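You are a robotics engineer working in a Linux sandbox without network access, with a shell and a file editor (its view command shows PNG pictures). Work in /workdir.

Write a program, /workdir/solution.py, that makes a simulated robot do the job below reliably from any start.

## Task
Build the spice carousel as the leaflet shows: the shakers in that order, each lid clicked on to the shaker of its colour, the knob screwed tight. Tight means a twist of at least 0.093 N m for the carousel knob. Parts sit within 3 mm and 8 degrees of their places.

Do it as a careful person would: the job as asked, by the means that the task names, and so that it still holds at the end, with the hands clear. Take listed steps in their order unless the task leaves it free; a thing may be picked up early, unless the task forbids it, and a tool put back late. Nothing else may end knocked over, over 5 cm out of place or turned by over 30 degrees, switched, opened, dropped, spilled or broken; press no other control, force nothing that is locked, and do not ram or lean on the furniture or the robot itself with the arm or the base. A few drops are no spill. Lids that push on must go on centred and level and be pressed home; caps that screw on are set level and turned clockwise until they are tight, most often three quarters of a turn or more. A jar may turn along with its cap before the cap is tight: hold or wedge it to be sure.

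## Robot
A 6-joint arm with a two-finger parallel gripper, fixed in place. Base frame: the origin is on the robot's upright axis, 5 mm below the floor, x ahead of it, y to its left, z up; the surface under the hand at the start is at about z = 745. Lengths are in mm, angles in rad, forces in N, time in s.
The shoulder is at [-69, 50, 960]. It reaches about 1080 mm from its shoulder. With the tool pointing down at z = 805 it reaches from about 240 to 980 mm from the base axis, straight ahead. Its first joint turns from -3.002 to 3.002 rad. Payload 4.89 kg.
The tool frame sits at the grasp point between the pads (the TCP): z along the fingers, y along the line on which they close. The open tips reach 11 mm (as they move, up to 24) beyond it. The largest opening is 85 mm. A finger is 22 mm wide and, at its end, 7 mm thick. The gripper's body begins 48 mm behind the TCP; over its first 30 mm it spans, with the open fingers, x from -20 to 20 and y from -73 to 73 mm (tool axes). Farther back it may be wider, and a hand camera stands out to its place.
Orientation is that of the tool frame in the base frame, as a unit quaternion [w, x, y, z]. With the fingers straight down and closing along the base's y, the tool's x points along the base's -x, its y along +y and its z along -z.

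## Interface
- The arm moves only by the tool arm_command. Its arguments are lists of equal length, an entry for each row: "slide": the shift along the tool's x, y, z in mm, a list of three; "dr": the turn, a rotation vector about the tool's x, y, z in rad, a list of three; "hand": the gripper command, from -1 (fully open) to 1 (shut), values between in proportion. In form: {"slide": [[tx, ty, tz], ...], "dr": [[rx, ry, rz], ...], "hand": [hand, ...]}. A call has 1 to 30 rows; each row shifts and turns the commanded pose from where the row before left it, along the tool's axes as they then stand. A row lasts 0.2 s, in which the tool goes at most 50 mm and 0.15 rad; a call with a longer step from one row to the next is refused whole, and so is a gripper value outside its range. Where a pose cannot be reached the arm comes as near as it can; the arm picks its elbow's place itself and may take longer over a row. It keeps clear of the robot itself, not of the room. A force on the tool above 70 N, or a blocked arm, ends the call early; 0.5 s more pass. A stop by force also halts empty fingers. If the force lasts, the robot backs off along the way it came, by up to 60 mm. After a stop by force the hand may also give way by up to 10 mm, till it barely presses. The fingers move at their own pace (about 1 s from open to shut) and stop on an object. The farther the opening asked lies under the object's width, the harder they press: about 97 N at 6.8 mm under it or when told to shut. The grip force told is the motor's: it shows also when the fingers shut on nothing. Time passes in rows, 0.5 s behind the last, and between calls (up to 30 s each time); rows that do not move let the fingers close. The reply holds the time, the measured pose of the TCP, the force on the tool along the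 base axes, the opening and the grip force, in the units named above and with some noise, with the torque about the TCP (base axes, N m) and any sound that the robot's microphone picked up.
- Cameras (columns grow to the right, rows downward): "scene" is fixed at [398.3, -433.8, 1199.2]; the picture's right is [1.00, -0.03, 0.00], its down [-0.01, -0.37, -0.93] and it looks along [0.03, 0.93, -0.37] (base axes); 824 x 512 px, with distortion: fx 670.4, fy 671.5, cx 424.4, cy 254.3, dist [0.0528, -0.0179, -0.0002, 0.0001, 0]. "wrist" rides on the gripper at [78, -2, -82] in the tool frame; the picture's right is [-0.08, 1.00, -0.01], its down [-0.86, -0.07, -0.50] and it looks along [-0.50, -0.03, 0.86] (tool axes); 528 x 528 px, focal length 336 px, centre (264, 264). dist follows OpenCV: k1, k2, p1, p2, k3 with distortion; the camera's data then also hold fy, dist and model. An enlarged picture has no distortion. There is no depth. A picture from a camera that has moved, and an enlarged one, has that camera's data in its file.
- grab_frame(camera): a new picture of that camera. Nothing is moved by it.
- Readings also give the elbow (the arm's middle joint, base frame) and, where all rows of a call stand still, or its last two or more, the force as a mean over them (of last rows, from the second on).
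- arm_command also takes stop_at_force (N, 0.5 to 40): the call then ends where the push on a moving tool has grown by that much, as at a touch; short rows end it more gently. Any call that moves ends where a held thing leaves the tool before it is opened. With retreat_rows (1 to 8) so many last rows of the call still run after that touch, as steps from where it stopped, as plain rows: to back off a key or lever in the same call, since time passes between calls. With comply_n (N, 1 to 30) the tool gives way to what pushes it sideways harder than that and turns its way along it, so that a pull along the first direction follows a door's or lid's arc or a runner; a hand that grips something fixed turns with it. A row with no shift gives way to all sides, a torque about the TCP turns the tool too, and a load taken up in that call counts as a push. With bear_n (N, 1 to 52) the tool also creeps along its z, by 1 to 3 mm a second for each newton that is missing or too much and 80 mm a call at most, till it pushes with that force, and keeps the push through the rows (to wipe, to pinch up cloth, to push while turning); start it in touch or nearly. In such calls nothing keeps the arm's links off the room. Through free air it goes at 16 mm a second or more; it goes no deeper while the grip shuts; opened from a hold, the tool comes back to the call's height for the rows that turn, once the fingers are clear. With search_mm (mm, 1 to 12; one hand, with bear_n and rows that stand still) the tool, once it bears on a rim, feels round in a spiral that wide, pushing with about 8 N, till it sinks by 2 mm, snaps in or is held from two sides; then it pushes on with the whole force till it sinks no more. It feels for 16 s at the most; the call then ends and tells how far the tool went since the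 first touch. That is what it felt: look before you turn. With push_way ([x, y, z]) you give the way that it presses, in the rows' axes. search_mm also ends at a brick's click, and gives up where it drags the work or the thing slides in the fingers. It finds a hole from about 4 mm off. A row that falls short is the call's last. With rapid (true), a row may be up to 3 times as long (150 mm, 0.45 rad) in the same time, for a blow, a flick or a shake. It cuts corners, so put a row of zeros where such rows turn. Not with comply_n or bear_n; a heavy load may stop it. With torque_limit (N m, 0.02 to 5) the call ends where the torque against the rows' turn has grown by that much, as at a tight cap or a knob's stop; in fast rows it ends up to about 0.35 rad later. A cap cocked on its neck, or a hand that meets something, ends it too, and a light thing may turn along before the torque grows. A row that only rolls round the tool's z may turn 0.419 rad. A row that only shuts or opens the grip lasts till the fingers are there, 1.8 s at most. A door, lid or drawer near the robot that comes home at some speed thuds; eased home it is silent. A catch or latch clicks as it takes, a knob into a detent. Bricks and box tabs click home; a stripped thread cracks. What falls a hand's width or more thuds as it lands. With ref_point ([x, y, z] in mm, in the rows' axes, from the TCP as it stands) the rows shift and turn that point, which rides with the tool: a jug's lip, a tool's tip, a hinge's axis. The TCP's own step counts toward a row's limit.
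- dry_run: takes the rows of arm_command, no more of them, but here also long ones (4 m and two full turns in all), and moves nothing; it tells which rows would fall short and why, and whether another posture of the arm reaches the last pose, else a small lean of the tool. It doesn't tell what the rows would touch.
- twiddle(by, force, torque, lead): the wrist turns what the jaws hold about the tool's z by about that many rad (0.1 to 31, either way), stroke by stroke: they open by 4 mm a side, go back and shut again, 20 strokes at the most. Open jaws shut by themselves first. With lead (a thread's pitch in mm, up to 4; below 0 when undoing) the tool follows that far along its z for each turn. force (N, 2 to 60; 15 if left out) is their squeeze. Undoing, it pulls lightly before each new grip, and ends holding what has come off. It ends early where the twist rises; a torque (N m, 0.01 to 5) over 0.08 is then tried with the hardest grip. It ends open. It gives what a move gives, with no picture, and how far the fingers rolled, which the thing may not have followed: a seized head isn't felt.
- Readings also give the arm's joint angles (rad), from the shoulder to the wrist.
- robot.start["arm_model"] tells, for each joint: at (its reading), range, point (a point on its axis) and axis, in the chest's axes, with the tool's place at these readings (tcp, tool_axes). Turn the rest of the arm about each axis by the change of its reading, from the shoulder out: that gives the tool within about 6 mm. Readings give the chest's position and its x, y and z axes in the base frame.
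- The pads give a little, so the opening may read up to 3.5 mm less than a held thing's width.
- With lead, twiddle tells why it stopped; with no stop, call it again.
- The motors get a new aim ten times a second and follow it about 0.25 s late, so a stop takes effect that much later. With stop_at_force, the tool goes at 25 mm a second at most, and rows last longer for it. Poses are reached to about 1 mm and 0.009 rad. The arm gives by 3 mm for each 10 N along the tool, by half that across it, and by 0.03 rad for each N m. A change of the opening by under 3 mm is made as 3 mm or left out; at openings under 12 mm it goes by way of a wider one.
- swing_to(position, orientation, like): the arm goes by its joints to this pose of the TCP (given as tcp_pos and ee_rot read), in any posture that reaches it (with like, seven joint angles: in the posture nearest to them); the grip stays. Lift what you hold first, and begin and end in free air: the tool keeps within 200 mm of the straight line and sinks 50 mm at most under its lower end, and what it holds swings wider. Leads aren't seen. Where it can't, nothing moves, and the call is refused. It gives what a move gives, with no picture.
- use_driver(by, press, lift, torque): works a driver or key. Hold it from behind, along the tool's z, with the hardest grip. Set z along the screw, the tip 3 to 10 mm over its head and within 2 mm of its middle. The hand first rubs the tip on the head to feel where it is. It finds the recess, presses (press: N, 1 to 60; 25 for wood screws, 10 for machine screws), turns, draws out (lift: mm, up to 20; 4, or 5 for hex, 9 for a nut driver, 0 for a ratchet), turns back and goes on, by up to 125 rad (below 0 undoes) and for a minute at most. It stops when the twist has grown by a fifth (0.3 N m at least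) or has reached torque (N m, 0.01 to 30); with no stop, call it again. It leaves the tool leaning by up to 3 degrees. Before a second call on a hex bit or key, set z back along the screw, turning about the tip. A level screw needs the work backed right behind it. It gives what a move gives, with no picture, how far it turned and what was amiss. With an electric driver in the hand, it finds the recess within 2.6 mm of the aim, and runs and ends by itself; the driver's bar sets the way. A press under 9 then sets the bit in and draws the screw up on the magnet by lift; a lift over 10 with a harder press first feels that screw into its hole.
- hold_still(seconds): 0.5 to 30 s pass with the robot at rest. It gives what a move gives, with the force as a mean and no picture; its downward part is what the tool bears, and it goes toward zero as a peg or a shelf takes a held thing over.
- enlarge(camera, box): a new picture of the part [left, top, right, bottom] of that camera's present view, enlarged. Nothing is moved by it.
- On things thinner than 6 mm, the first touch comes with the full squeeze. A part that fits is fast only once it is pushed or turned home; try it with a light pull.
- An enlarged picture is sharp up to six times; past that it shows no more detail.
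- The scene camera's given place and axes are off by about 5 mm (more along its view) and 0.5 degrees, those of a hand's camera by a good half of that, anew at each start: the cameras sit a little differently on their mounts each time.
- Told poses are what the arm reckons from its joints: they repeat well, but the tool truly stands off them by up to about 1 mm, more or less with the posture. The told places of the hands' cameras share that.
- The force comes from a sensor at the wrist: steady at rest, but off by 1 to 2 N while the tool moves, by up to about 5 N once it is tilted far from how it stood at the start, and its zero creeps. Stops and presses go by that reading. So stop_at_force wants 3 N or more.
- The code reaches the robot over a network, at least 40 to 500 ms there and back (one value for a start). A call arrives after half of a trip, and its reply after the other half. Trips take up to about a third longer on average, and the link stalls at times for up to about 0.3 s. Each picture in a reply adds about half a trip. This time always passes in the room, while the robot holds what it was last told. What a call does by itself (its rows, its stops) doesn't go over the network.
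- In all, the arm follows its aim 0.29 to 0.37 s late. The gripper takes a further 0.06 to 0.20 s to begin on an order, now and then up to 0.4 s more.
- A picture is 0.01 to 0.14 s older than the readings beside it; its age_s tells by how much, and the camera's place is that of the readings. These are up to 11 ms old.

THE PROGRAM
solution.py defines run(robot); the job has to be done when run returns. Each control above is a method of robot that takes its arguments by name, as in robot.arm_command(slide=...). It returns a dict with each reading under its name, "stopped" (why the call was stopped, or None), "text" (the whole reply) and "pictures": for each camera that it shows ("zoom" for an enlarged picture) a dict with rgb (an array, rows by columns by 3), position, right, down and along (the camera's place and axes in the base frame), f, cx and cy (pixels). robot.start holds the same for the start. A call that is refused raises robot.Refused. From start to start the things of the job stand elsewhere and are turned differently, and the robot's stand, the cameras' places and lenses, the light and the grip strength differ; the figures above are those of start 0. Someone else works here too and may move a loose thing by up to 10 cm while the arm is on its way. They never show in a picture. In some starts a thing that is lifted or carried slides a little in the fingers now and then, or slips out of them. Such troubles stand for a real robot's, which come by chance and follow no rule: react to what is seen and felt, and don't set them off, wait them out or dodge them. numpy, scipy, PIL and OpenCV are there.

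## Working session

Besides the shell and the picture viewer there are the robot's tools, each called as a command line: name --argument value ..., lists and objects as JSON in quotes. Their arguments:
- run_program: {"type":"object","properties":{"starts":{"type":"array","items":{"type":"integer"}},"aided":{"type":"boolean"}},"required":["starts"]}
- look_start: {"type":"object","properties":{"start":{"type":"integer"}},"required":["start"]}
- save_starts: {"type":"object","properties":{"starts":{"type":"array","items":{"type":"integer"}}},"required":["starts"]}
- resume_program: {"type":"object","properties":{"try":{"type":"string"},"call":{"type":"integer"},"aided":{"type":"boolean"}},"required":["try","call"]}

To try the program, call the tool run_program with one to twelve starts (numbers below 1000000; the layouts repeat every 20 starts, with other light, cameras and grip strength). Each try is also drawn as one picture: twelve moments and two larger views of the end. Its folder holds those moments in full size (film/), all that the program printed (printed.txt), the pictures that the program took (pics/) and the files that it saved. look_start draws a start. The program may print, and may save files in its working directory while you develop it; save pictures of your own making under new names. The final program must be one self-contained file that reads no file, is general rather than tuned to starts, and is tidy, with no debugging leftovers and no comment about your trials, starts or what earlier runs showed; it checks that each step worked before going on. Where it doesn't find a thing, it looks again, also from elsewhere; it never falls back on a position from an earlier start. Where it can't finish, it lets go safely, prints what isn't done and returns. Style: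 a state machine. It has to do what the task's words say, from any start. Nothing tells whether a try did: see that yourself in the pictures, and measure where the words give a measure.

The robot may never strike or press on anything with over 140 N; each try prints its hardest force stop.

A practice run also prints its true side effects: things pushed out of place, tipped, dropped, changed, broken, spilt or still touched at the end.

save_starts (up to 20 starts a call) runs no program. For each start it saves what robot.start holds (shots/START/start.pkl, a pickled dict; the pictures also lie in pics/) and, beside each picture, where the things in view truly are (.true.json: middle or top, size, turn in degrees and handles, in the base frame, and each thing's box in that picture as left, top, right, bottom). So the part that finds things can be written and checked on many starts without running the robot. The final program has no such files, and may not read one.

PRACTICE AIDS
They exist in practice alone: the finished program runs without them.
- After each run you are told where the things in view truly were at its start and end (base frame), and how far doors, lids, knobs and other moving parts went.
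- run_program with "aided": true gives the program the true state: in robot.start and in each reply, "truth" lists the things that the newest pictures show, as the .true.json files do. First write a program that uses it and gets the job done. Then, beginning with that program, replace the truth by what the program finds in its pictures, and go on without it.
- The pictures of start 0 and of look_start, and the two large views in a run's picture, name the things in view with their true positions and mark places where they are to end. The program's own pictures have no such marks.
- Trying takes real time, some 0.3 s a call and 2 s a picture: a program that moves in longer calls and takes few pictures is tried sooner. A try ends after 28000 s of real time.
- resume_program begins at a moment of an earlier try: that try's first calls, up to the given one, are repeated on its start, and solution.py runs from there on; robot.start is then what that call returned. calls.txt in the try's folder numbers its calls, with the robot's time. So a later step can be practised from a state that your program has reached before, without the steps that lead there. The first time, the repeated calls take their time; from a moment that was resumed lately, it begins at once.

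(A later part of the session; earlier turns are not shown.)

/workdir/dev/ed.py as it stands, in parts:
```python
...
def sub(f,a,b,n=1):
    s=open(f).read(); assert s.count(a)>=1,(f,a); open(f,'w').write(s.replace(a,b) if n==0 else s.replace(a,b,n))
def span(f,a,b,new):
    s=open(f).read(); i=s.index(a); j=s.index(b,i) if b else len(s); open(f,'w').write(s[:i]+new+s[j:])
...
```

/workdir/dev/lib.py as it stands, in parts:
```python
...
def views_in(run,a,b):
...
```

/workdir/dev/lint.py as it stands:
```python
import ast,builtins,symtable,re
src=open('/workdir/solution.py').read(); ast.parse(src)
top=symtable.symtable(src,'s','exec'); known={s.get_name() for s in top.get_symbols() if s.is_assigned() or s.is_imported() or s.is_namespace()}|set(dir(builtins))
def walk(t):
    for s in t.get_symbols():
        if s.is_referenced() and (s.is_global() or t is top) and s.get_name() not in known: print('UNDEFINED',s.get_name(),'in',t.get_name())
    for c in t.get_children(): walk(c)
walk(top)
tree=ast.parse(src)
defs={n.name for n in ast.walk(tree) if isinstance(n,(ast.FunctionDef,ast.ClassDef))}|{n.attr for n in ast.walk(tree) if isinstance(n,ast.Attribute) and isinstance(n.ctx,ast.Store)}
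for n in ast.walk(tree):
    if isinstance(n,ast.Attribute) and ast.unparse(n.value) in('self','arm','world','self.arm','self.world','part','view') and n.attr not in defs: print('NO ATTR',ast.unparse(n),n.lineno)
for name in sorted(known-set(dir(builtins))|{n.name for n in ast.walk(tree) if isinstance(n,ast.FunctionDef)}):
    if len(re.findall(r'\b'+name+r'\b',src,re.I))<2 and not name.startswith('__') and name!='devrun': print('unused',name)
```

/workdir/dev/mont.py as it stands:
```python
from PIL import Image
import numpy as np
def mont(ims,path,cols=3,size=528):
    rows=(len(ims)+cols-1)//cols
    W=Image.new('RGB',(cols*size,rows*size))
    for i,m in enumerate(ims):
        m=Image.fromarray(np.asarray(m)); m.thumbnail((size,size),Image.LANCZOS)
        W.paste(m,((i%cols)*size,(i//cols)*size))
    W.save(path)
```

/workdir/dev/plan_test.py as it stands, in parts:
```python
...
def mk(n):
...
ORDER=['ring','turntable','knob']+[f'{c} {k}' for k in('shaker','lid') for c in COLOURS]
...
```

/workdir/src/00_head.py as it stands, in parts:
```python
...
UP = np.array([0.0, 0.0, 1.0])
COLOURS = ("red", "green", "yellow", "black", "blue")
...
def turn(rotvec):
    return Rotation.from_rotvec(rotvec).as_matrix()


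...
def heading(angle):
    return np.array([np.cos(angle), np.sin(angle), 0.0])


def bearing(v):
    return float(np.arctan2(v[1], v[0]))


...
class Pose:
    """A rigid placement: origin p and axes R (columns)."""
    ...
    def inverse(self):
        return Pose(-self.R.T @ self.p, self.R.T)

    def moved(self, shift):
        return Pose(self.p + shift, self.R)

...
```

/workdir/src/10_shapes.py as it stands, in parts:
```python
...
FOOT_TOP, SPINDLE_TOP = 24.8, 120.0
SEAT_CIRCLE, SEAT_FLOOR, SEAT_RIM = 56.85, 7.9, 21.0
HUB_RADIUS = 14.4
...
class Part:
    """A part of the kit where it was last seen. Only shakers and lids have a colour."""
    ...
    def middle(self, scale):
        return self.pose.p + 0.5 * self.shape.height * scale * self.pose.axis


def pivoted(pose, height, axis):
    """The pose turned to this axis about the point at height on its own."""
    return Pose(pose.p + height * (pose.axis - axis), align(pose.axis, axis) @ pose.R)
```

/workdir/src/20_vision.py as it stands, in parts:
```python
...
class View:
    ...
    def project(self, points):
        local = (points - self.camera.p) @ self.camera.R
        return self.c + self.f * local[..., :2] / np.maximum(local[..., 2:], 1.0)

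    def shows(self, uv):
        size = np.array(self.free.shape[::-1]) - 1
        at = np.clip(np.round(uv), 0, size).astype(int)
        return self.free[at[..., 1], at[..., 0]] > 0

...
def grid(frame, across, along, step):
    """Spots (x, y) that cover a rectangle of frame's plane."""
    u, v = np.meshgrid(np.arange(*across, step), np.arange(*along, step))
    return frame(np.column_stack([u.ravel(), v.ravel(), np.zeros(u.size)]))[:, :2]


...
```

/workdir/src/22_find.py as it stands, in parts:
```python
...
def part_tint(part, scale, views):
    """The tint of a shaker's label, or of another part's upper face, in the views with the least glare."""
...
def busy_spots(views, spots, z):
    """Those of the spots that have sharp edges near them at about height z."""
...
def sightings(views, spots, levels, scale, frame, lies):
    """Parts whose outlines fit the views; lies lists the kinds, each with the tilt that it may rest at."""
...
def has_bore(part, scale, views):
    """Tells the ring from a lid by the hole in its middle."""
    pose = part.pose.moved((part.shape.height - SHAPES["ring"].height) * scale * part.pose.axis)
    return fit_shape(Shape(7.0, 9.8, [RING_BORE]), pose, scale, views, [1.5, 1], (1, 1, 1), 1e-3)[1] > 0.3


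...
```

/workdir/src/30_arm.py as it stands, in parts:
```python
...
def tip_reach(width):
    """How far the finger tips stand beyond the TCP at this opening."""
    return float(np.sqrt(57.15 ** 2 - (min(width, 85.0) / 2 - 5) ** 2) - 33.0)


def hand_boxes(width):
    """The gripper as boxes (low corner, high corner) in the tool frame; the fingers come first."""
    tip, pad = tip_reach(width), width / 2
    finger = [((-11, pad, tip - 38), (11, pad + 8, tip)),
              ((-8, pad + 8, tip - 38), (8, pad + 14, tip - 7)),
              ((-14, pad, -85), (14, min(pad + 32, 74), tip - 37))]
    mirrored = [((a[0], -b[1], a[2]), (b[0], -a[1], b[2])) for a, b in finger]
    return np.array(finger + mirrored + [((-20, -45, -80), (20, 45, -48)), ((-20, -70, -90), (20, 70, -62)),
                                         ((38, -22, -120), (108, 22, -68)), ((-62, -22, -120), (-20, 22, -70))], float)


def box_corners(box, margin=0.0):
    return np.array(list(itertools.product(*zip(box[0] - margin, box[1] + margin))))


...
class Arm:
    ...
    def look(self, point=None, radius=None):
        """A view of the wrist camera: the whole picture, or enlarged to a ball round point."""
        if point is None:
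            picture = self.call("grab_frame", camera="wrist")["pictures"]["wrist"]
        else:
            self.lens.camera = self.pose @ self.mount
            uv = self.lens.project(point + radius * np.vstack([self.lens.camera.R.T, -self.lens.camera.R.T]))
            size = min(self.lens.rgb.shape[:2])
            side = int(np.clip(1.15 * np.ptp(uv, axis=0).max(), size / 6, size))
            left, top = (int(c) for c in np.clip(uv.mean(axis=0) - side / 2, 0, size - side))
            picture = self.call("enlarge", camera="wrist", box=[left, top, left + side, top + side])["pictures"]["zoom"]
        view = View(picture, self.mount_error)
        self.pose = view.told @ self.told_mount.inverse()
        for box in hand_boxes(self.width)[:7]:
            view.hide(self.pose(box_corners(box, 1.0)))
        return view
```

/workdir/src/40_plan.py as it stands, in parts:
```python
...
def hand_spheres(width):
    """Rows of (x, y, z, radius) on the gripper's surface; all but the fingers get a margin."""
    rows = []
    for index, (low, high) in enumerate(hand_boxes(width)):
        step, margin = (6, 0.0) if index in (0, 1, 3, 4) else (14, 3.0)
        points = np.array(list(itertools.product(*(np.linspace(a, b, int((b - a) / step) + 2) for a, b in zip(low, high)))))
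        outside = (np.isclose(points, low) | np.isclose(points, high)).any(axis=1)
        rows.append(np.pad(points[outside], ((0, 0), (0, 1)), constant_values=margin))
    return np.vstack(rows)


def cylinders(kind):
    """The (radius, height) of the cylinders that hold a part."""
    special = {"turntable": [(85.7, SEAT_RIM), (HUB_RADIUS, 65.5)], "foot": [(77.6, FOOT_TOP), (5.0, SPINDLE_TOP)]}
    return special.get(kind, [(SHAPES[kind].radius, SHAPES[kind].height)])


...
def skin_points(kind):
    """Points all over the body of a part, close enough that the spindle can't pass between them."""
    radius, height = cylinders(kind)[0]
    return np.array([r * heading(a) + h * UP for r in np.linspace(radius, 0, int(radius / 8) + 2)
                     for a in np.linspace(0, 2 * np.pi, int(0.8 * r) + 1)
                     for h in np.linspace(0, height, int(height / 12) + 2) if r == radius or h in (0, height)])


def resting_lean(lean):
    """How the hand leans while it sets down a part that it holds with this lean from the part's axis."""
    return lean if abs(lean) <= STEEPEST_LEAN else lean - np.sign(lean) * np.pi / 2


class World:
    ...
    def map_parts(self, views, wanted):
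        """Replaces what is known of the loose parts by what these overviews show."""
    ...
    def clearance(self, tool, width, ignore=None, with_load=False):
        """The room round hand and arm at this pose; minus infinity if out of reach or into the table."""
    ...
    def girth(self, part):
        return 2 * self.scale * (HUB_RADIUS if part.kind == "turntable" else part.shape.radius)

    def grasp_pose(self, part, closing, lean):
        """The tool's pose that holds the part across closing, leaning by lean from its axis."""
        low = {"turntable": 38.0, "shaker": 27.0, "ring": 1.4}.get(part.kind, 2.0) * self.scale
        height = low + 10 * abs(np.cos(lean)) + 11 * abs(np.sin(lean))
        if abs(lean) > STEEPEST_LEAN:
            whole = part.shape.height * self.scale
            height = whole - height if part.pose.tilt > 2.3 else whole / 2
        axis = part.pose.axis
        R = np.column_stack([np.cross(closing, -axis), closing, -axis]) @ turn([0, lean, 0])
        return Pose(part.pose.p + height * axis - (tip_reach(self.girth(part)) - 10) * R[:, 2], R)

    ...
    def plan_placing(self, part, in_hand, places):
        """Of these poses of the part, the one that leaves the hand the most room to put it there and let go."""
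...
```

```bash
cd /workdir && sed -n 271,510p src/50_job.py; cat src/90_run.py; cat build.sh; cat dev/devhead.py
```

```text
        for shift, distance, lean in ((0, 400, -0.6), (60, 370, -0.5), (-60, 440, -0.7), (120, 420, -0.4)):
            aim = world.frame([0, 225, 120])
            tool = world.stance(aim, bearing(world.frame.R[:, 1]), distance, 0.2, 0, lean)
            self.travel(tool.moved(shift * world.frame.R[:, 0]))
            view = self.look(aim, 215)
            sheet = find_leaflet(view, world.frame)
            order, seats = read_leaflet(view, sheet) if sheet else (None, None)
            if order and seats:
                world.sheet, self.seats = sheet, seats
                self.steps += [f"{colour} {kind}" for kind in ("shaker", "lid") for colour in order]
                return State.SURVEY
        raise Setback("the leaflet can't be read")

    def survey(self):
        """Maps all parts that are still loose, looking again from other places while the next one is missing."""
        views = []
        rounds = (([(-270, -50), (-270, -270), (-50, -270), (170, -270), (390, -270), (390, -50), (170, -50), (-50, -50)], 420),
                  ([(-420, 40), (-420, -180), (-160, -360), (-160, -160), (60, -160), (60, -360), (280, -360),
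                    (280, -160), (560, -330), (560, -150), (560, 60), (340, 80)], 370))
        self.arm.opening = 85.0
        for places, height in rounds:
            views += self.overviews(places, height)
            self.world.map_parts(views, self.steps_left)
            if self.step in self.world.loose:
                return State.LOCATE
        raise Setback(f"the {self.step} is not found")

    def locate(self):
        """Measures the next part from close by."""
        world, part = self.world, self.world.loose.get(self.step)
        if part is None:
            return State.SURVEY
        self.arm.opening = 85.0
        if part.kind == "turntable":  # once in the hand, it hides the foot
            self.track_carousel()
        views = self.close_views(part)
        pose, quality = fit_loose(part.kind, part.pose, world.scale, views)
        dbg("locate", part.name, pose.p, np.degrees(pose.tilt), quality, "moved", pose.p - part.pose.p, "above board", pose.p[2] - world.board)
        part.pose = pivoted(pose, 0.8 * part.shape.height, UP) if pose.tilt * part.shape.radius < 2 else pose
        if quality < 0.45 or (part.colour and self.colour_of(part, views) != part.colour):
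            del world.loose[part.name]
            raise Setback(f"the {part.name} is not where it was seen")
        if part.kind == "lid" and self.is_home(part, LID_TRAVEL):
            return State.INSPECT if part.name in self.fastened else State.PRESS
        return State.INSPECT if part.kind != "knob" and self.is_home(part) else State.PICK

    def pick(self):
        """Grasps the next part and lifts it."""
        world, arm, part = self.world, self.arm, self.world.loose[self.step]
        grasp, opening, direct = world.plan_grasp(part)
        dbg("grasp", grasp.p, "slant", np.degrees(angle_between(grasp.axis, -UP)), "roll", world.awkwardness(grasp), opening, direct, world.clearance(grasp, opening, part))
        arm.opening = opening
        hover = world.hover_over(grasp)
        self.travel(hover)
        view = self.look(part.middle(world.scale), part.shape.radius + 25, part)
        pose, quality = fit_shape(part.shape, part.pose, world.scale, [view], [3, 2, 1, 0.5], (5, 5, 0.1), 1e-3)
        dbg("last look", pose.p - part.pose.p, quality)
        if quality < 0.3 or level_distance(pose.p, part.pose.p) > 3:
            raise Setback(f"the {part.name} has moved")
        grasp, part.pose = grasp.moved(pose.p - part.pose.p), pose
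        if arm.feel(grasp, 6) and np.linalg.norm(arm.pose.p - grasp.p) > 2.5:
            del world.loose[part.name]
            raise Setback(f"the fingers met something on the way to the {part.name}")
        arm.pinch(world.girth(part))
        world.held, world.in_hand = world.loose.pop(part.name), arm.pose.inverse() @ part.pose
        self.check_grip()
        if part.kind == "knob" and self.is_home(part, KNOB_TRAVEL):
            self.place = Pose(self.home_of(part))
            return State.SCREW
        hover = world.hover_over(grasp)
        arm.move_freely(arm.aim.toward(hover, 0.1), hover, pace=20.0)
        self.measure_hold()
        return State.CARRY if direct else State.SET_DOWN

    def set_down(self):
        """Sets the held part on a free spot of the board, to take it anew from there."""
        world, arm = self.world, self.arm
        self.place = world.plan_rest(world.held, world.in_hand)
        if self.place is None:
            raise Setback("there is no place to set it down")
        self.travel((self.place @ world.in_hand.inverse()).moved(25 * UP))
        if world.held.quality >= SEEN:
            self.measure_hold()
        goal = self.tool_for(self.place)
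        arm.move_freely(goal.moved(18 * UP), pace=10.0)
        if not arm.feel(goal.moved(-14 * UP), 4):
            raise Setback("the board was not felt")
        dbg("set down", self.height_left())
        self.let_go()
        self.set_downs[self.step] += 1
        return State.LOCATE if self.set_downs[self.step] < MOST_SETBACKS else State.GIVE_UP

    def carry(self):
        """Brings the part over its place and lines the two up."""
        world, arm, part = self.world, self.arm, self.world.held
        self.travel(self.plan_place().moved((world.board + 148 - self.place.p[2]) * UP))
        if part.kind != "turntable":
            self.sight_place()
            self.travel(self.tool_for(self.entry().moved(20 * UP)))
        self.measure_hold()
        start = self.tool_for(self.entry().moved(4 * UP))
        arm.move_freely(start, pace=6.0)
        arm.settle(start)
        dbg("lined up", arm.pose.p - start.p, arm.force)
        return State.LOWER

    def lower(self):
        """Lowers the part down the spindle, into its seat or on to its shaker, until it rests there."""
        arm, kind = self.arm, self.world.held.kind
        allowed = 2.8 + {"knob": KNOB_TRAVEL, "lid": LID_TRAVEL}.get(kind, 0)
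        arm.heard_click = False
        touched = arm.feel(self.tool_for(self.place.moved(-9 * UP)), 8)
        dbg("lowered", self.height_left(), arm.force)
        self.check_grip()
        if not touched and not arm.heard_click:
            raise Setback("its seat was not felt")
        if self.height_left() > allowed:
            self.measure_hold()  # it may have slid in the fingers
        if self.height_left() > allowed and not arm.heard_click:
            raise Setback("it sticks")
        if kind == "knob":
            return State.SCREW
        self.let_go()
        return State.PRESS if kind == "lid" else State.INSPECT

    def screw(self):
        """Runs the knob down the thread stroke by stroke, and tightens it while pushing the foot on to the board."""
        world, arm, knob = self.world, self.arm, self.world.held
        tightenings = list(TIGHTENINGS)
        grasp = at_height((arm.aim @ world.in_hand).p, (arm.pose @ world.in_hand).p[2] + tip_reach(world.girth(knob)) + 4)
        for _ in range(16):
            before = arm.wrist
            snug = arm.twist(grasp, max(2.1 - before, 1.0), 0.145, bear_n=4, torque_limit=0.05)
            dbg("stroke", arm.pose.p - grasp, arm.wrist - before, arm.force)
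            if arm.wrist - before > 0.9:
                tightenings = list(TIGHTENINGS)
                grasp[2] -= THREAD_PITCH * (arm.wrist - before) / (2 * np.pi)
            if snug and tightenings:
                push, torque = tightenings.pop(0)
                self.regrip(grasp, -0.5)
                arm.bear(push)
                if arm.twist(grasp, 0.5, 0.02, bear_n=push, torque_limit=torque):
                    self.fastened.add(knob.name)
                    self.let_go()
                    return State.INSPECT
            if not tightenings:
                break
            self.regrip(grasp, -2.1)
        raise Setback("the knob does not get tight")

    def press(self):
        """Pushes the lid home with the shut finger tips, harder and harder until it clicks."""
        world, arm, lid = self.world, self.arm, self.world.loose[self.step]
        top = at_height(lid.pose.p, self.home_of(lid)[2] + lid.shape.height * world.scale)
        touch = Pose(top + tip_reach(0) * UP, align(arm.aim.axis, -UP) @ arm.aim.R)
        if not arm.heard_click:
            arm.grip(0)
            self.travel(touch.moved(12 * UP))
            if not arm.feel(touch.moved(-7 * UP), 5):
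                raise Setback("the lid was not felt")
            dbg("lid touch", arm.pose.p - touch.p)
            for force in (20, 32, 42, 52):
                if not arm.heard_click:
                    arm.bear(force)
                    dbg("pressed", force, arm.pose.p - touch.p, arm.force)
            if not arm.heard_click:
                arm.move(arm.aim.moved(-3 * UP), pace=1.0)
            arm.move_freely(touch.moved(6 * UP), pace=6.0)
            self.rise()
        if not arm.heard_click:
            raise Setback("the lid did not click")
        self.fastened.add(lid.name)
        arm.heard_click = False
        return State.INSPECT

    def inspect(self):
        """Looks whether the part that was just fitted sits in its place."""
        world, part = self.world, self.world.loose[self.step]
        part.pose = Pose(self.home_of(part), align(part.pose.axis, UP) @ part.pose.R)
        self.arm.opening = 85.0
        views = self.close_views(part, count=2)
        part.pose, quality = fit_shape(part.shape, part.pose, world.scale, views, NARROWING, tilt_play=0.05)
        dbg("inspect", part.name, part.pose.p - self.home_of(part), np.degrees(part.pose.tilt), quality)
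        if quality < SEEN or not self.is_home(part):
            raise Setback(f"the {part.name} does not sit in its place")
        part.pose = pivoted(part.pose, 0.7 * part.shape.height, UP)
        if part.kind == "turntable":  # its first seat is the one at the front
            part.pose = min((part.pose @ Pose([0, 0, 0], turn(k * 2 * np.pi / 5 * UP)) for k in range(5)),
                            key=lambda pose: pose.R[:, 0] @ world.frame.R[:, 1])
        world.built[part.name] = world.loose.pop(part.name)
        return State.LOCATE if self.step else State.FINISH

    def recover(self):
        """Gets the hand clear after a setback, and takes the step up again from where things now are."""
        world, arm, failed = self.world, self.arm, self.setbacks[self.step]
        if world is None:
            return State.FIND_FOOT
        if world.held and not self.holds_part():
            world.held = None
            arm.grip(arm.width + 12)
        elif world.held and failed[-1] is State.SCREW:
            self.let_go()
        self.rise()
        if self.seats is None:
            return State.READ_LEAFLET
        if world.held and (world.held.quality < SEEN or len(failed) % 2 == 0):
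            return State.SET_DOWN
        if world.held and world.held.kind != "turntable":
            self.track_carousel()
        return State.CARRY if world.held else State.LOCATE

    def give_up(self):
        """Puts down what the hand still holds."""
        if self.world and self.holds_part():
            self.rise()
            self.set_down()
        return State.FINISH

    def finish(self):
        """Takes the open hand away from the work."""
        world, arm = self.world, self.arm
        if world:
            if self.holds_part():
                arm.feel(Pose(at_height(arm.aim.p, world.board), arm.aim.R), 4)
                self.let_go()
            world.held = None
            self.rise()
            arm.opening = 85.0
            self.travel(world.stance(world.centre, bearing(world.centre), 450, 0.5))
        return State.DONE


def run(robot):
    Job(robot).run()
#!/bin/bash
# build.sh [extra dev file] : development build;  build.sh final : clean build (drops dbg lines)
cd /workdir
if [ "$1" = final ]; then cat src/*.py | grep -v '^\s*dbg(' > solution.py; else cat src/*.py dev/devhead.py $1 > solution.py; fi
python3 dev/lint.py


# ---- development wrapper
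import pickle, time, traceback
np.set_printoptions(precision=2, suppress=True, linewidth=200)
LOG = []
LINES = []
TRUTH = {}
def dbg(*a):
    LINES.append(f"[{BASE[0] + len(LOG)}] " + " ".join(str(np.round(x, 2)) if isinstance(x, (float, np.floating)) else str(x) for x in a))
SNAPS = {}
BASE = [0]
def freeze(o):
    if isinstance(o, Spy): return ("@robot",)
    if isinstance(o, View): return ("@", "View", {k: freeze(v) for k, v in vars(o).items() if k in ("told", "camera", "f", "c")})
    if isinstance(o, State): return ("@state", o.name)
    if type(o).__name__ in ("Job", "Arm", "World", "Pose", "Linkage"): return ("@", type(o).__name__, {k: freeze(v) for k, v in vars(o).items() if k not in ("scene", "reply")})
    if isinstance(o, Part): return ("@part", o.kind, freeze(o.pose), o.quality, o.colour)
    if type(o) is collections.defaultdict: return collections.defaultdict(list)
    if type(o) is dict: return {k: freeze(v) for k, v in o.items()}
    if type(o) is list: return [freeze(v) for v in o]
    return o
def thaw(o, robot):
    if type(o) is tuple and o and isinstance(o[0], str) and o[0].startswith("@"):
        if o[0] == "@robot": return robot
        if o[0] == "@state": return State[o[1]]
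        if o[0] == "@part": return Part(o[1], thaw(o[2], robot), o[3], o[4])
        x = object.__new__(globals()[o[1]]); vars(x).update(thaw(o[2], robot))
        if o[1] == "View": x.rgb = np.zeros((528, 528, 3), np.uint8)
        return x
    if type(o) is dict: return {k: thaw(v, robot) for k, v in o.items()}
    if type(o) is list: return [thaw(v, robot) for v in o]
    return o
def snap(job, state):
    import copy
    SNAPS[BASE[0] + len(LOG), state.name] = copy.deepcopy(freeze(job))
    return ""
class Spy:
    def __init__(self, robot):
        self.r = robot; self.start = robot.start; self.Refused = robot.Refused
        for t in robot.start.get("truth") or []: TRUTH[t["name"]] = t
    def __getattr__(self, name):
        def f(**k):
            r = getattr(self.r, name)(**k)
            for t in r.get("truth") or []: TRUTH[t["name"]] = t
            q = dict(r); q["pictures"] = {c: {a: b for a, b in p.items() if a != "rgb"} for c, p in r["pictures"].items()}
            LOG.append((name, k, q))
            known = ("clock", "tcp_pos", "ee_rot", "wrist_force", "mean force", "torque", "gripper_", "joint", "elbow", "chest")
            extra = [l for l in r["text"].split("\n") if not l.startswith(known) and "times; it has" not in l and l.strip()]
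            if extra and name not in ("grab_frame", "enlarge"):
                dbg("   ", name, {a: b for a, b in k.items() if a not in ("slide", "dr", "hand")}, " | ".join(extra).replace("the force on the tool changed by as much as was asked; the commanded pose now lies on the row's line, as far along as the tool got", "touch"), r.get("tcp_pos"), r.get("wrist_force"), r.get("torque"), r.get("gripper_width"))
            return r
        return f
_run = run
def run(robot):
    t = time.time()
    try:
        (globals().get("devrun") or _run)(Spy(robot))
    except Exception:
        dbg(traceback.format_exc()); print("CRASH")
    dbg("real", time.time() - t, "cpu", time.process_time())
    open("dbg.txt", "w").write("\n".join(LINES) + "\n")
    pickle.dump((robot.start, LOG), open("log.pkl", "wb"))
    pickle.dump(SNAPS, open("snaps.pkl", "wb"))
```

```bash
cd /workdir && cat dev/t7.py; echo ------; cat dev/lib.py; echo ------; cat dev/rep.py; echo -----; cat dev/mkresume.py; echo ----; cat dev/ed.py; cat dev/seg; ls runs dev; ls shots | head -50
```

```text
exec(open('dev/lib.py').read())
j,V=views_in('13_13',19,35); w=j.world
sp=grid(w.frame,(-480,750),(-400,330),3.0); b=busy_spots(V,sp,w.board+15); d=np.linalg.norm(b-[236,532],axis=1); print(len(V),len(b),d.min())
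for kind in('ring','lid'):
  for lev in (0,-8.5):
    sc=sweep(SHAPES[kind],Pose([0,0,w.board+lev]),w.scale,V,b); print(kind,lev,sc[d<15].max(),[round(sc[i],2) for i in best_spots(b,sc,25,24)])
near=[v for v in V if v.shows(v.project(np.array([236,532,756.])))]
p,q=fit_loose('ring',Pose([236,532,752]),w.scale,near); print(p.p,np.degrees(p.tilt),q,has_bore(Part('ring',p),w.scale,near),len(near))
ims=[]
for v in near:
    u=v.project(p.p).astype(int); ims.append(cv2.resize(np.pad(v.rgb,((40,40),(40,40),(0,0)))[u[1]:u[1]+80,u[0]:u[0]+80],(320,320),interpolation=cv2.INTER_CUBIC))
Image.fromarray(np.hstack(ims)).save('v/r.png')
------
import pickle,sys,glob,json,time,os
exec(''.join(open(f).read() for f in sorted(glob.glob('/workdir/src/*.py'))))
sys.path.insert(0,'/workdir/dev')
from mont import mont
from PIL import Image
np.set_printoptions(precision=2,suppress=True,linewidth=200)
def dbg(*a): print(*[np.round(x,2) if isinstance(x,(float,np.floating)) else x for x in a])
def draw(v,shape,pose,scale,im=None,col=(0,255,255)):
    im=v.rgb.copy() if im is None else im
    P,T,w=shape.outline(pose,scale,v.camera.p,max(1.2,4*v.pixel_size(pose.p)))
    for u in v.project(P): cv2.circle(im,(int(u[0]*16),int(u[1]*16)),10,col,-1,cv2.LINE_AA,4)
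    return im
def masked(v):
    im=v.rgb.copy(); c,_=cv2.findContours(v.free,cv2.RETR_LIST,cv2.CHAIN_APPROX_NONE); cv2.drawContours(im,c,-1,(255,0,255),1); return im
def rundir(n): a,b=str(n).split('_'); return f'/workdir/runs/{int(a):03d}_start{b}'
def load(n):
    d=rundir(n); start,L=pickle.load(open(d+'/log.pkl','rb'))
    files=[f for f in sorted(glob.glob(d+'/pics/*.png'),key=lambda f:int(os.path.basename(f).split('_')[0])) if not os.path.basename(f).startswith('000')]
    k=0
    for name,a,r in L:
        for c,p in r['pictures'].items():
            p['file']=files[k] if k<len(files) else None; k+=1
    return start,L
def truth(start,L,upto=None):
    T={t['name']:t for t in start.get('truth') or []}
    for n,a,r in L[:upto]:
        for t in r.get('truth') or []: T[t['name']]=t
    return T
def view(start,L,i,err=None):
    err=err or Pose([0,0,0]); p=dict(list(L[i][2]['pictures'].values())[0]); p['rgb']=np.array(Image.open(p['file']).convert('RGB'))
    w=[start['gripper_width']]+[r['gripper_width'] for n,a,r in L[:i] if 'gripper_width' in r]
    q=start['ee_rot']; m=Pose(start['tcp_pos'],Rotation.from_quat(q[1:]+q[:1]).as_matrix()).inverse()@View(start['pictures']['wrist'],Pose([0,0,0])).told
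    v=View(p,err); v.tool=v.told@m.inverse()
    for b in hand_boxes(w[-1])[:7]: v.hide(v.tool(box_corners(b,1.0)))
    return v
def pics(L): return [i for i,l in enumerate(L) if l[2]['pictures']]

_dh=open('/workdir/dev/devhead.py').read(); exec(_dh[_dh.index('def thaw'):_dh.index('def snap')])
def job_at(run,call):
    S=pickle.load(open(rundir(run)+'/snaps.pkl','rb')); k=[k for k in S if k[0]<=call][-1]; return thaw(S[k],None)
def views_in(run,a,b):
    s,L=load(run); j=job_at(run,a); base=min(k[0] for k in pickle.load(open(rundir(run)+'/snaps.pkl','rb')))
    out=[]
    for i in pics(L):
        if a<=i+base<b:
            p=dict(list(L[i][2]['pictures'].values())[0]); p['rgb']=np.array(Image.open(p['file']).convert('RGB'))
            w=[s['gripper_width']]+[r['gripper_width'] for n,_,r in L[:i] if 'gripper_width' in r]
            v=View(p,j.arm.mount_error); v.tool=v.told@j.arm.told_mount.inverse()
            for bx in hand_boxes(w[-1])[:-3]: v.hide(v.tool(box_corners(bx,1.0)))
            out.append(v)
    return j,out
------
import sys,glob,re,os,pickle,numpy as np
n=int(sys.argv[1])
for d in sorted(glob.glob(f'/workdir/runs/{n:03d}_*'),key=lambda d:int(d.split('start')[1])):
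    if not os.path.exists(d+'/dbg.txt'): print(d,'no dbg'); continue
    L=open(d+'/dbg.txt').read().split('\n')
    def nums(key,idx):
        o=[]
        for l in L:
            m=re.match(r'\[\d+\] '+key,l)
            if m: o.append(float(re.findall(r'-?\d+\.?\d*',l[m.end():])[idx]))
        return np.array(o or [np.nan])
    snaps=[re.search(r"bear_n': (\d+)",l).group(1) if 'bear_n' in l else 'low' for l in L if 'heard: snap' in l]
    clock=[l for l in L if ' STATE ' in l][-1].split()[-1]
    print('==',os.path.basename(d),open(d+'/printed.txt').read().strip().split('\n')[-1][:40],'| t',clock,L[-2][-26:],'| minq loc %.2f last %.2f hold %.2f track %.2f sight %.2f base %.2f insp %.2f'%(nums('locate',4).min(),nums('last look',3).min(),nums('hold',-3).min(),nums('track',-1).min(),nums('sight',-1).min(),nums('base',3).min(),nums('inspect',-1).min()),'| snaps',*snaps,'| strokes',sum(' stroke ' in l for l in L),'setdowns',sum('STATE SET_DOWN' in l for l in L))
    for l in L:
        if 'SETBACK' in l or 'Error' in l or 'track again' in l or ('heard' in l and 'snap' not in l): print('   ',l[:170])
        if 'MISSING' in l: print('   ',l[:8],'MISSING',l.count('MISSING'))
-----
import sys,pickle,base64,os
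run,call=sys.argv[1],int(sys.argv[2]); a,b=run.split('_')
S=pickle.load(open(f'/workdir/runs/{int(a):03d}_start{b}/snaps.pkl','rb'))
keys=[k for k in S if k[0]==call and (len(sys.argv)<4 or sys.argv[3] in ('-',k[1]))]; k=keys[0]; print(k)
blob=base64.b64encode(pickle.dumps(S[k])).decode()
extra=sys.argv[4] if len(sys.argv)>4 else 'pass'
open('/workdir/dev/resume_gen.py','w').write(f'''
def devrun(robot):
    import base64
    BASE[0] = {call}
    job = thaw(pickle.loads(base64.b64decode("{blob}")), robot)
    job.arm.reply = {{"clock": 0, "text": "", "stopped": None}}
    {extra}
    job.run(State["{k[1]}"])
''')
os.system('/workdir/build.sh dev/resume_gen.py')
----
import os; os.chdir('/workdir')
def sub(f,a,b,n=1):
    s=open(f).read(); assert s.count(a)>=1,(f,a); open(f,'w').write(s.replace(a,b) if n==0 else s.replace(a,b,n))
def span(f,a,b,new):
    s=open(f).read(); i=s.index(a); j=s.index(b,i) if b else len(s); open(f,'w').write(s[:i]+new+s[j:])
H,S,V,F,A,P,J=['src/'+n+'.py' for n in ('00_head','10_shapes','20_vision','22_find','30_arm','40_plan','50_job')]
awk -v a=$2 -v b=$3 '{n=substr($1,2)+0} n>=a&&n<=b' /workdir/runs/$1/dbg.txt | grep -v -E "${5:-held kept|STATE|tint|stop_at_force}" | cut -c1-${4:-170}; echo
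dev:
base.py
cal7.pkl
collect.py
devhead.py
ed.py
k1.py
lib.py
lint.py
m1.py
meas.py
mkresume.py
mont.py
plan_test.py
rep.py
seg
t1.py
t2.py
t3.py
t4.py
t5.py
t6.py
t7.py

runs:
002_start5
004_start9
005_start19
006_start19
007_start12
007_start13
007_start17
007_start8
008_start19
009_start19
010_start0
010_start19
011_start0
011_start1
011_start12
011_start13
012_start0
012_start1
012_start12
012_start13
013_start1
013_start12
013_start13
013_start2
0
1
10
1001
11
12
13
14
15
16
17
18
19
2
20
21
29
3
32
33
38
4
41
49
5
500009
58
6
7
8
9
```

```bash
cd /workdir && python3 dev/rep.py 013 2>&1 | cut -c1-260 | head -90; cat dev/plan_test.py
```

```text
== 013_start1 The carousel is built. | t 1163.3 562] real 1461.22 cpu 70.1 | minq loc 0.66 last 0.64 hold 0.71 track 0.60 sight 0.41 base 0.72 insp 0.64 | snaps 42 42 42 52 42 | strokes 12 setdowns 4
    [327] SETBACK CARRY blue shaker the blue shaker can't be put in place as it is held
    [332] SETBACK CARRY blue shaker the blue shaker can't be put in place as it is held
== 013_start2 The carousel is built. | t 818.0 94] real 1170.42 cpu 46.08 | minq loc 0.68 last 0.70 hold 0.68 track 0.70 sight 0.57 base 0.65 insp 0.68 | snaps low low low low low | strokes 10 setdowns 2
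    [298] SETBACK PICK blue shaker the arm did not get there: stopped in row 6: the held thing left the tool; the commanded pose is now the measured one
== 013_start12 The carousel is built. | t 1159.1 37] real 1388.99 cpu 68.09 | minq loc 0.63 last 0.66 hold 0.56 track 0.63 sight 0.55 base 0.70 insp 0.66 | snaps low 32 32 32 20 | strokes 12 setdowns 6
    [312] SETBACK LOWER yellow shaker it sticks
    [324] SETBACK LOWER yellow shaker it sticks
    [436] SETBACK CARRY blue shaker the blue shaker can't be put in place as it is held
    [441] SETBACK CARRY blue shaker the blue shaker can't be put in place as it is held
== 013_start13 Not done: red shaker, green shaker, yell | t 615.2 295] real 891.89 cpu 140.5 | minq loc 0.15 last 0.00 hold 0.64 track 0.54 sight 0.60 base nan insp 0.60 | snaps | strokes 11 setdowns 1
    [41] SETBACK LOCATE ring the ring is not where it was seen
    [214] SETBACK SET_DOWN red shaker the arm did not get there: stopped in row 10: the held thing left the tool; the commanded pose is now the measured one
    [239] SETBACK PICK red shaker the red shaker has moved
    [248] SETBACK PICK red shaker the red shaker has moved
    [257] SETBACK PICK red shaker the red shaker has moved
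    [266] SETBACK PICK red shaker the red shaker has moved
    [275] SETBACK PICK red shaker the red shaker has moved
    [284] SETBACK PICK red shaker the red shaker has moved
    [293] SETBACK PICK red shaker the red shaker has moved
exec(open('/workdir/dev/lib.py').read())
rng=np.random.default_rng(0)
class R: pass
def mk(n):
    r=R(); r.start=pickle.load(open(f'/workdir/shots/{n}/start.pkl','rb')); arm=Arm(r); T={}
    for m in sorted(int(d) for d in os.listdir('/workdir/shots') if int(d)%20==n)[:1]:
        for f in glob.glob(f'/workdir/shots/{m}/pics/*.true.json'):
            for t in json.load(open(f))['things']: T[t['name']]=t
    if 'carousel foot' not in T or 'carousel parts board' not in T: return None
    f=T['carousel foot']; b=T['carousel parts board']; sc=f['size'][0]/155.2
    w=World(arm,Pose(f['centre'][:2]+[f['foot_top_z'][0]]),sc); w.frame=Pose(w.frame.p,turn(UP*np.radians(b['yaw'])))
    u,v,_=w.frame.inverse()(b['centre']); w.bounds=np.array([u-b['size'][0]/2,u+b['size'][0]/2,v-b['size'][1]/2,v+b['size'][1]/2]); w.sheet=w.frame@Pose([0,156,-4],turn([np.pi/3,0,0]))
    for k,t in T.items():
        kind=k.split()[-1]
        if kind not in SHAPES or kind=='foot': continue
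        col=k.split()[0] if kind in('lid','shaker') else None
        u,v,_=w.frame.inverse()(t['centre']); d=[u-w.bounds[0],w.bounds[1]-u,v-w.bounds[2],w.bounds[3]-v]; out=w.frame.R@[(-1,0,0),(1,0,0),(0,-1,0),(0,1,0)][int(np.argmin(d))]
        if t['tilt']>45: out=heading(rng.uniform(0,7))
        ax=np.cos(np.radians(t['tilt']))*UP+np.sin(np.radians(t['tilt']))*out
        p=Part(kind,Pose(np.array(t['centre'])-ax*SHAPES[kind].height*sc/2,align(UP,ax)),colour=col); w.loose[p.name]=p
    return w
ORDER=['ring','turntable','knob']+[f'{c} {k}' for k in('shaker','lid') for c in COLOURS]
def solve(w,p):
    o=''
    for i in range(4):
        try: g,op,direct=w.plan_grasp(p)
        except Setback: return o+'X'
        if direct: return o+'.'
        ih=g.inverse()@p.pose; o+='(%.1f)'%abs(np.arctan2(ih.axis[0],-ih.axis[2]))
        p.pose=w.plan_rest(p,ih)
    return o+'LOOP'
if sys.argv[1]=='layouts':
  for n in range(20):
    w=mk(n)
    if not w: print(n,'-'); continue
    t=time.time(); o=[]
    for name in ORDER:
        if name in w.loose: o.append(solve(w,w.loose[name])); del w.loose[name]
        else: o.append('?')
    print(n,*o,'%.1fs'%(time.time()-t))
if sys.argv[1]=='drops':
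  res=collections.defaultdict(collections.Counter); tmax=0
  for trial in range(int(sys.argv[2])):
    w=mk(trial%20)
    if not w: continue
    i=rng.integers(13); name=ORDER[i]
    if name not in w.loose or name=='turntable': continue
    for k,nm in enumerate(ORDER[:i]):
        p=w.loose.pop(nm,None)
        if p:
            p.pose=Pose(w.centre+w.scale*({'ring':24.8,'turntable':34.6,'knob':106.5,'shaker':42.5,'lid':99.5}[p.kind]*UP+(56.85*heading(bearing(-w.centre)+COLOURS.index(p.colour)*1.2566) if p.colour else 0))); w.built[nm]=p
    p=w.loose[name]; tilt=rng.choice({'shaker':[0,90,90,90,180],'lid':[0,180],'ring':[0],'knob':[0,90]}[p.kind]); ax=np.cos(np.radians(tilt))*UP+np.sin(np.radians(tilt))*heading(rng.uniform(0,7))
    while True:
        c=w.frame([rng.uniform(-380,380),rng.uniform(-280,160),0]); c[2]+=-8.5*(not w.on_board(c[None])[0])+w.scale*(p.shape.radius if tilt==90 else p.shape.height/2)
        p.pose=Pose(c-ax*p.shape.height*w.scale/2,align(UP,ax)); pts=p.pose(skin_points(p.kind)*w.scale)
        if w.room(np.pad(pts,((0,0),(0,1))),p)>0 and (pts[:,2]+.1>w.board-8.5*~w.on_board(pts)).all(): break
    uv=w.frame.inverse()(c); t=time.time(); o=solve(w,p); tmax=max(tmax,time.time()-t); res[p.kind,int(tilt)][o[-1]+str(o.count('('))]+=1
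    if o[-1]!='.': print(trial%20,name,tilt,uv.round(),'r',round(np.hypot(*c[:2])),o,'%.1fs'%(time.time()-t))
  for k,v in res.items(): print(k,dict(v))
  print(tmax)
```

```bash
cd /workdir && cat > dev/t8.py <<'EOF'
exec(open('dev/lib.py').read())
j,V=views_in('13_13',19,35); w=j.world
sp=grid(w.frame,(-480,750),(-400,330),3.0); b=busy_spots(V,sp,w.board+15); d=np.linalg.norm(b-[236,532],axis=1)
b=b[d<60]
for part in sightings(V,b,(w.board,w.board-8.5),w.scale,w.frame,[("ring", 0), ("lid", 0), ("knob", 0), ("shaker", 0)]):
    near=[v for v in V if v.shows(v.project(part.middle(w.scale)))]
    if part.quality>0.3: print(part.kind,part.middle(w.scale),np.degrees(part.pose.tilt).round(),round(part.quality,2),has_bore(part,w.scale,near), part_tint(part,w.scale,near))
t=time.time(); w.map_parts(V,j.steps_left); print(time.time()-t)
EOF
python3 dev/t8.py; grep -n " map " runs/013_start13/dbg.txt | cut -c1-700
```

```text
ring [235.05 531.28 758.37] 12.0 0.74 True [ 0.11 -0.77]
lid [235.33 530.85 758.81] 17.0 0.75 False [ 0.11 -0.76]
knob [231.7  525.34 768.44] 14.0 0.31 False [ 0.12 -0.75]
shaker [235.07 531.57 770.71] 2.0 0.38 False [ 0.12 -0.73]
map turntable [322. 719. 788.] t0 q0.45; ring [284. 515. 768.] t102 q0.42; knob [368. 472. 768.] t5 q0.55; red shaker [574. 212. 767.] t89 q0.57; green shaker [784. 471. 788.] t1 q0.62; yellow shaker [507. 346. 790.] t0 q0.55; black shaker [766. 404. 789.] t0 q0.60; blue shaker [912. 458. 768.] t95 q0.62; red lid [697. 411. 763.] t12 q0.59; green lid [531. 416. 761.] t2 q0.59; yellow lid [235. 531. 759.] t17 q0.75; black lid [577. 380. 763.] t13 q0.59; blue lid [579. 482. 760.] t2 q0.59 
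47.5086669921875
7:[35] map turntable [322. 719. 788.] t0 q0.45; ring [284. 515. 768.] t102 q0.42; knob [368. 472. 768.] t5 q0.55; red shaker [574. 212. 767.] t89 q0.57; green shaker [784. 471. 788.] t1 q0.62; yellow shaker [507. 346. 790.] t0 q0.55; black shaker [766. 404. 789.] t0 q0.60; blue shaker [912. 458. 768.] t95 q0.62; red lid [697. 411. 763.] t12 q0.59; green lid [531. 416. 761.] t2 q0.59; yellow lid [235. 531. 759.] t17 q0.75; black lid [577. 380. 763.] t13 q0.59; blue lid [579. 482. 760.] t2 q0.59 
14:[57] map turntable [323. 719. 787.] t0 q0.45; ring [235. 531. 758.] t9 q0.74; knob [368. 473. 768.] t5 q0.54; red shaker [574. 212. 767.] t89 q0.57; green shaker [784. 471. 789.] t0 q0.62; yellow shaker [507. 346. 789.] t1 q0.54; black shaker [766. 404. 789.] t1 q0.60; blue shaker [912. 458. 767.] t95 q0.62; red lid [697. 411. 763.] t12 q0.60; green lid [531. 416. 761.] t2 q0.57; yellow lid [417. 410. 763.] t17 q0.72; black lid [577. 380. 764.] t13 q0.58; blue lid [579. 482. 760.] t2 q0.59 
95:[231] map red shaker [534. 254. 781.] t179 q0.56; green shaker [784. 471. 789.] t1 q0.62; yellow shaker [507. 346. 789.] t1 q0.54; black shaker [766. 404. 789.] t1 q0.60; blue shaker [914. 458. 768.] t92 q0.59; red lid [697. 412. 762.] t12 q0.61; green lid [531. 416. 761.] t2 q0.56; yellow lid [417. 410. 763.] t19 q0.73; black lid [577. 380. 763.] t14 q0.57; blue lid [579. 482. 762.] t12 q0.59 
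```

```bash
cd /workdir && cat > /tmp/e1.py <<'EOF'
exec(open('/workdir/dev/ed.py').read())
span(A,'def hand_boxes','def box_corners','''def hand_boxes(width):
    """The gripper as boxes (low corner, high corner) in the tool frame: the fingers' ends, the links, the body."""
    tip, pad = tip_reach(width), width / 2
    finger = [((-11, pad, tip - 38), (11, pad + 8, tip)),
              ((-8, pad + 8, tip - 38), (8, pad + 14, tip - 7)),
              ((-14, pad, tip - 43), (14, pad + 23, tip - 37)),
              ((-14, pad, -85), (14, min(pad + 32, 74), tip - 43))]
    fingers = [box for a, b in finger for box in ((a, b), ((a[0], -b[1], a[2]), (b[0], -a[1], b[2])))]
    body = [((-20, -45, -80), (20, 45, -48)), ((-20, -70, -90), (20, 70, -62)),
            ((38, -22, -120), (108, 22, -68)), ((-62, -22, -120), (-20, 22, -70))]
    return np.array(fingers + body, float)


''')
sub(A,'hand_boxes(self.width)[:7]','hand_boxes(self.width)[:-3]')
sub('dev/lib.py','hand_boxes(w[-1])[:7]','hand_boxes(w[-1])[:-3]')
sub(P,'if index in (0, 1, 3, 4) else','if index < 6 else')
sub(P,"all but the fingers get a margin","all but the fingers' ends get a margin")
sub(P,'''    special = {"turntable": [(85.7, SEAT_RIM), (HUB_RADIUS, 65.5)], "foot": [(77.6, FOOT_TOP), (5.0, SPINDLE_TOP)]}
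''','''    special = {"turntable": [(85.7, SEAT_RIM), (HUB_RADIUS, 65.5)], "foot": [(77.6, FOOT_TOP), (5.0, SPINDLE_TOP)],
               "shaker": [(21.5, 56.0), (18.0, 66.6)]}
''')
span(P,'    radius, height = cylinders(kind)[0]','def resting_lean','''    return np.array([r * heading(a) + h * UP for radius, height in cylinders(kind)
                     for r in np.linspace(radius, 0, int(radius / 8) + 2)
                     for a in np.linspace(0, 2 * np.pi, int(0.8 * r) + 1)
                     for h in np.linspace(0, height, int(height / 12) + 2) if r == radius or h in (0, height)])


''')
sub(P,'"shaker": 27.0','"shaker": 29.0')
sub(J,'for _ in range(16):','for _ in range(24):')
EOF
python3 /tmp/e1.py; cat > dev/t9.py <<'EOF'
import sys; sys.argv=['x','none']
exec(open('/workdir/dev/plan_test.py').read())
for n in (1,12,19):
  w=mk(n)
  for nm in ORDER[:7]:
    p=w.loose.pop(nm,None) or Part(nm.split()[-1],Pose([0,0,0]),colour=nm.split()[0] if ' ' in nm else None)
    p.pose=Pose(w.centre+w.scale*({'ring':24.8,'turntable':34.6,'knob':106.5,'shaker':42.5,'lid':99.5}[p.kind]*UP+(56.85*heading(bearing(-w.centre)+COLOURS.index(p.colour)*1.2566) if p.colour else 0))); w.built[nm]=p
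  home=w.centre+w.scale*(42.5*UP+56.85*heading(bearing(-w.centre)+4*1.2566))
  p=Part('shaker',Pose([500,400,750]),colour='blue'); g=w.grasp_pose(p,np.array([0,1.,0]),0); ih=g.inverse()@p.pose
  print(n,w.scale)
  for dz in (-8,-3,0,8):
    o=[]
    for dx,t in ((0,0),(2,0),(-2,0),(0,.06),(0,-.06),(0,.15),(0,-.15)):
        h=pivoted(ih,40,turn([0,t,0])@ih.axis).moved([dx,0,dz])
        pl=w.plan_placing(p,h,[Pose(home,turn(UP*a)) for a in np.arange(48)*np.pi/24])
        o.append(None if pl is None else round(w.clearance(pl@h.inverse(),w.girth(p)+10,p),1))
    print(dz,o)
EOF
python3 dev/t9.py
```

```text
1 0.9471649484536083
-8 [3.5, 5.5, 5.5, 5.1, 5.1, 7.3, 7.3]
-3 [5.9, 7.4, 7.4, 7.6, 7.6, 9.6, 9.6]
0 [6.9, 8.7, 8.7, 8.7, 8.7, 10.0, 10.0]
8 [11.0, 9.2, 12.9, 11.1, 10.3, 11.0, 11.0]
12 0.9664948453608249
-8 [1.0, 2.9, 2.9, 2.6, 2.6, 5.1, 5.1]
-3 [3.7, 5.0, 5.0, 5.5, 5.5, 8.0, 8.0]
0 [4.9, 6.7, 6.7, 6.7, 6.7, 9.3, 9.3]
8 [9.8, 10.9, 11.6, 10.0, 9.0, 10.5, 9.9]
19 0.972938144329897
-8 [3.8, 5.8, 5.8, 5.3, 5.3, 7.8, 7.8]
-3 [5.5, 7.2, 7.2, 7.4, 7.4, 10.3, 10.3]
0 [6.9, 8.8, 8.8, 8.7, 8.7, 10.8, 10.8]
8 [11.5, 9.7, 13.3, 11.8, 10.3, 11.7, 11.7]
```

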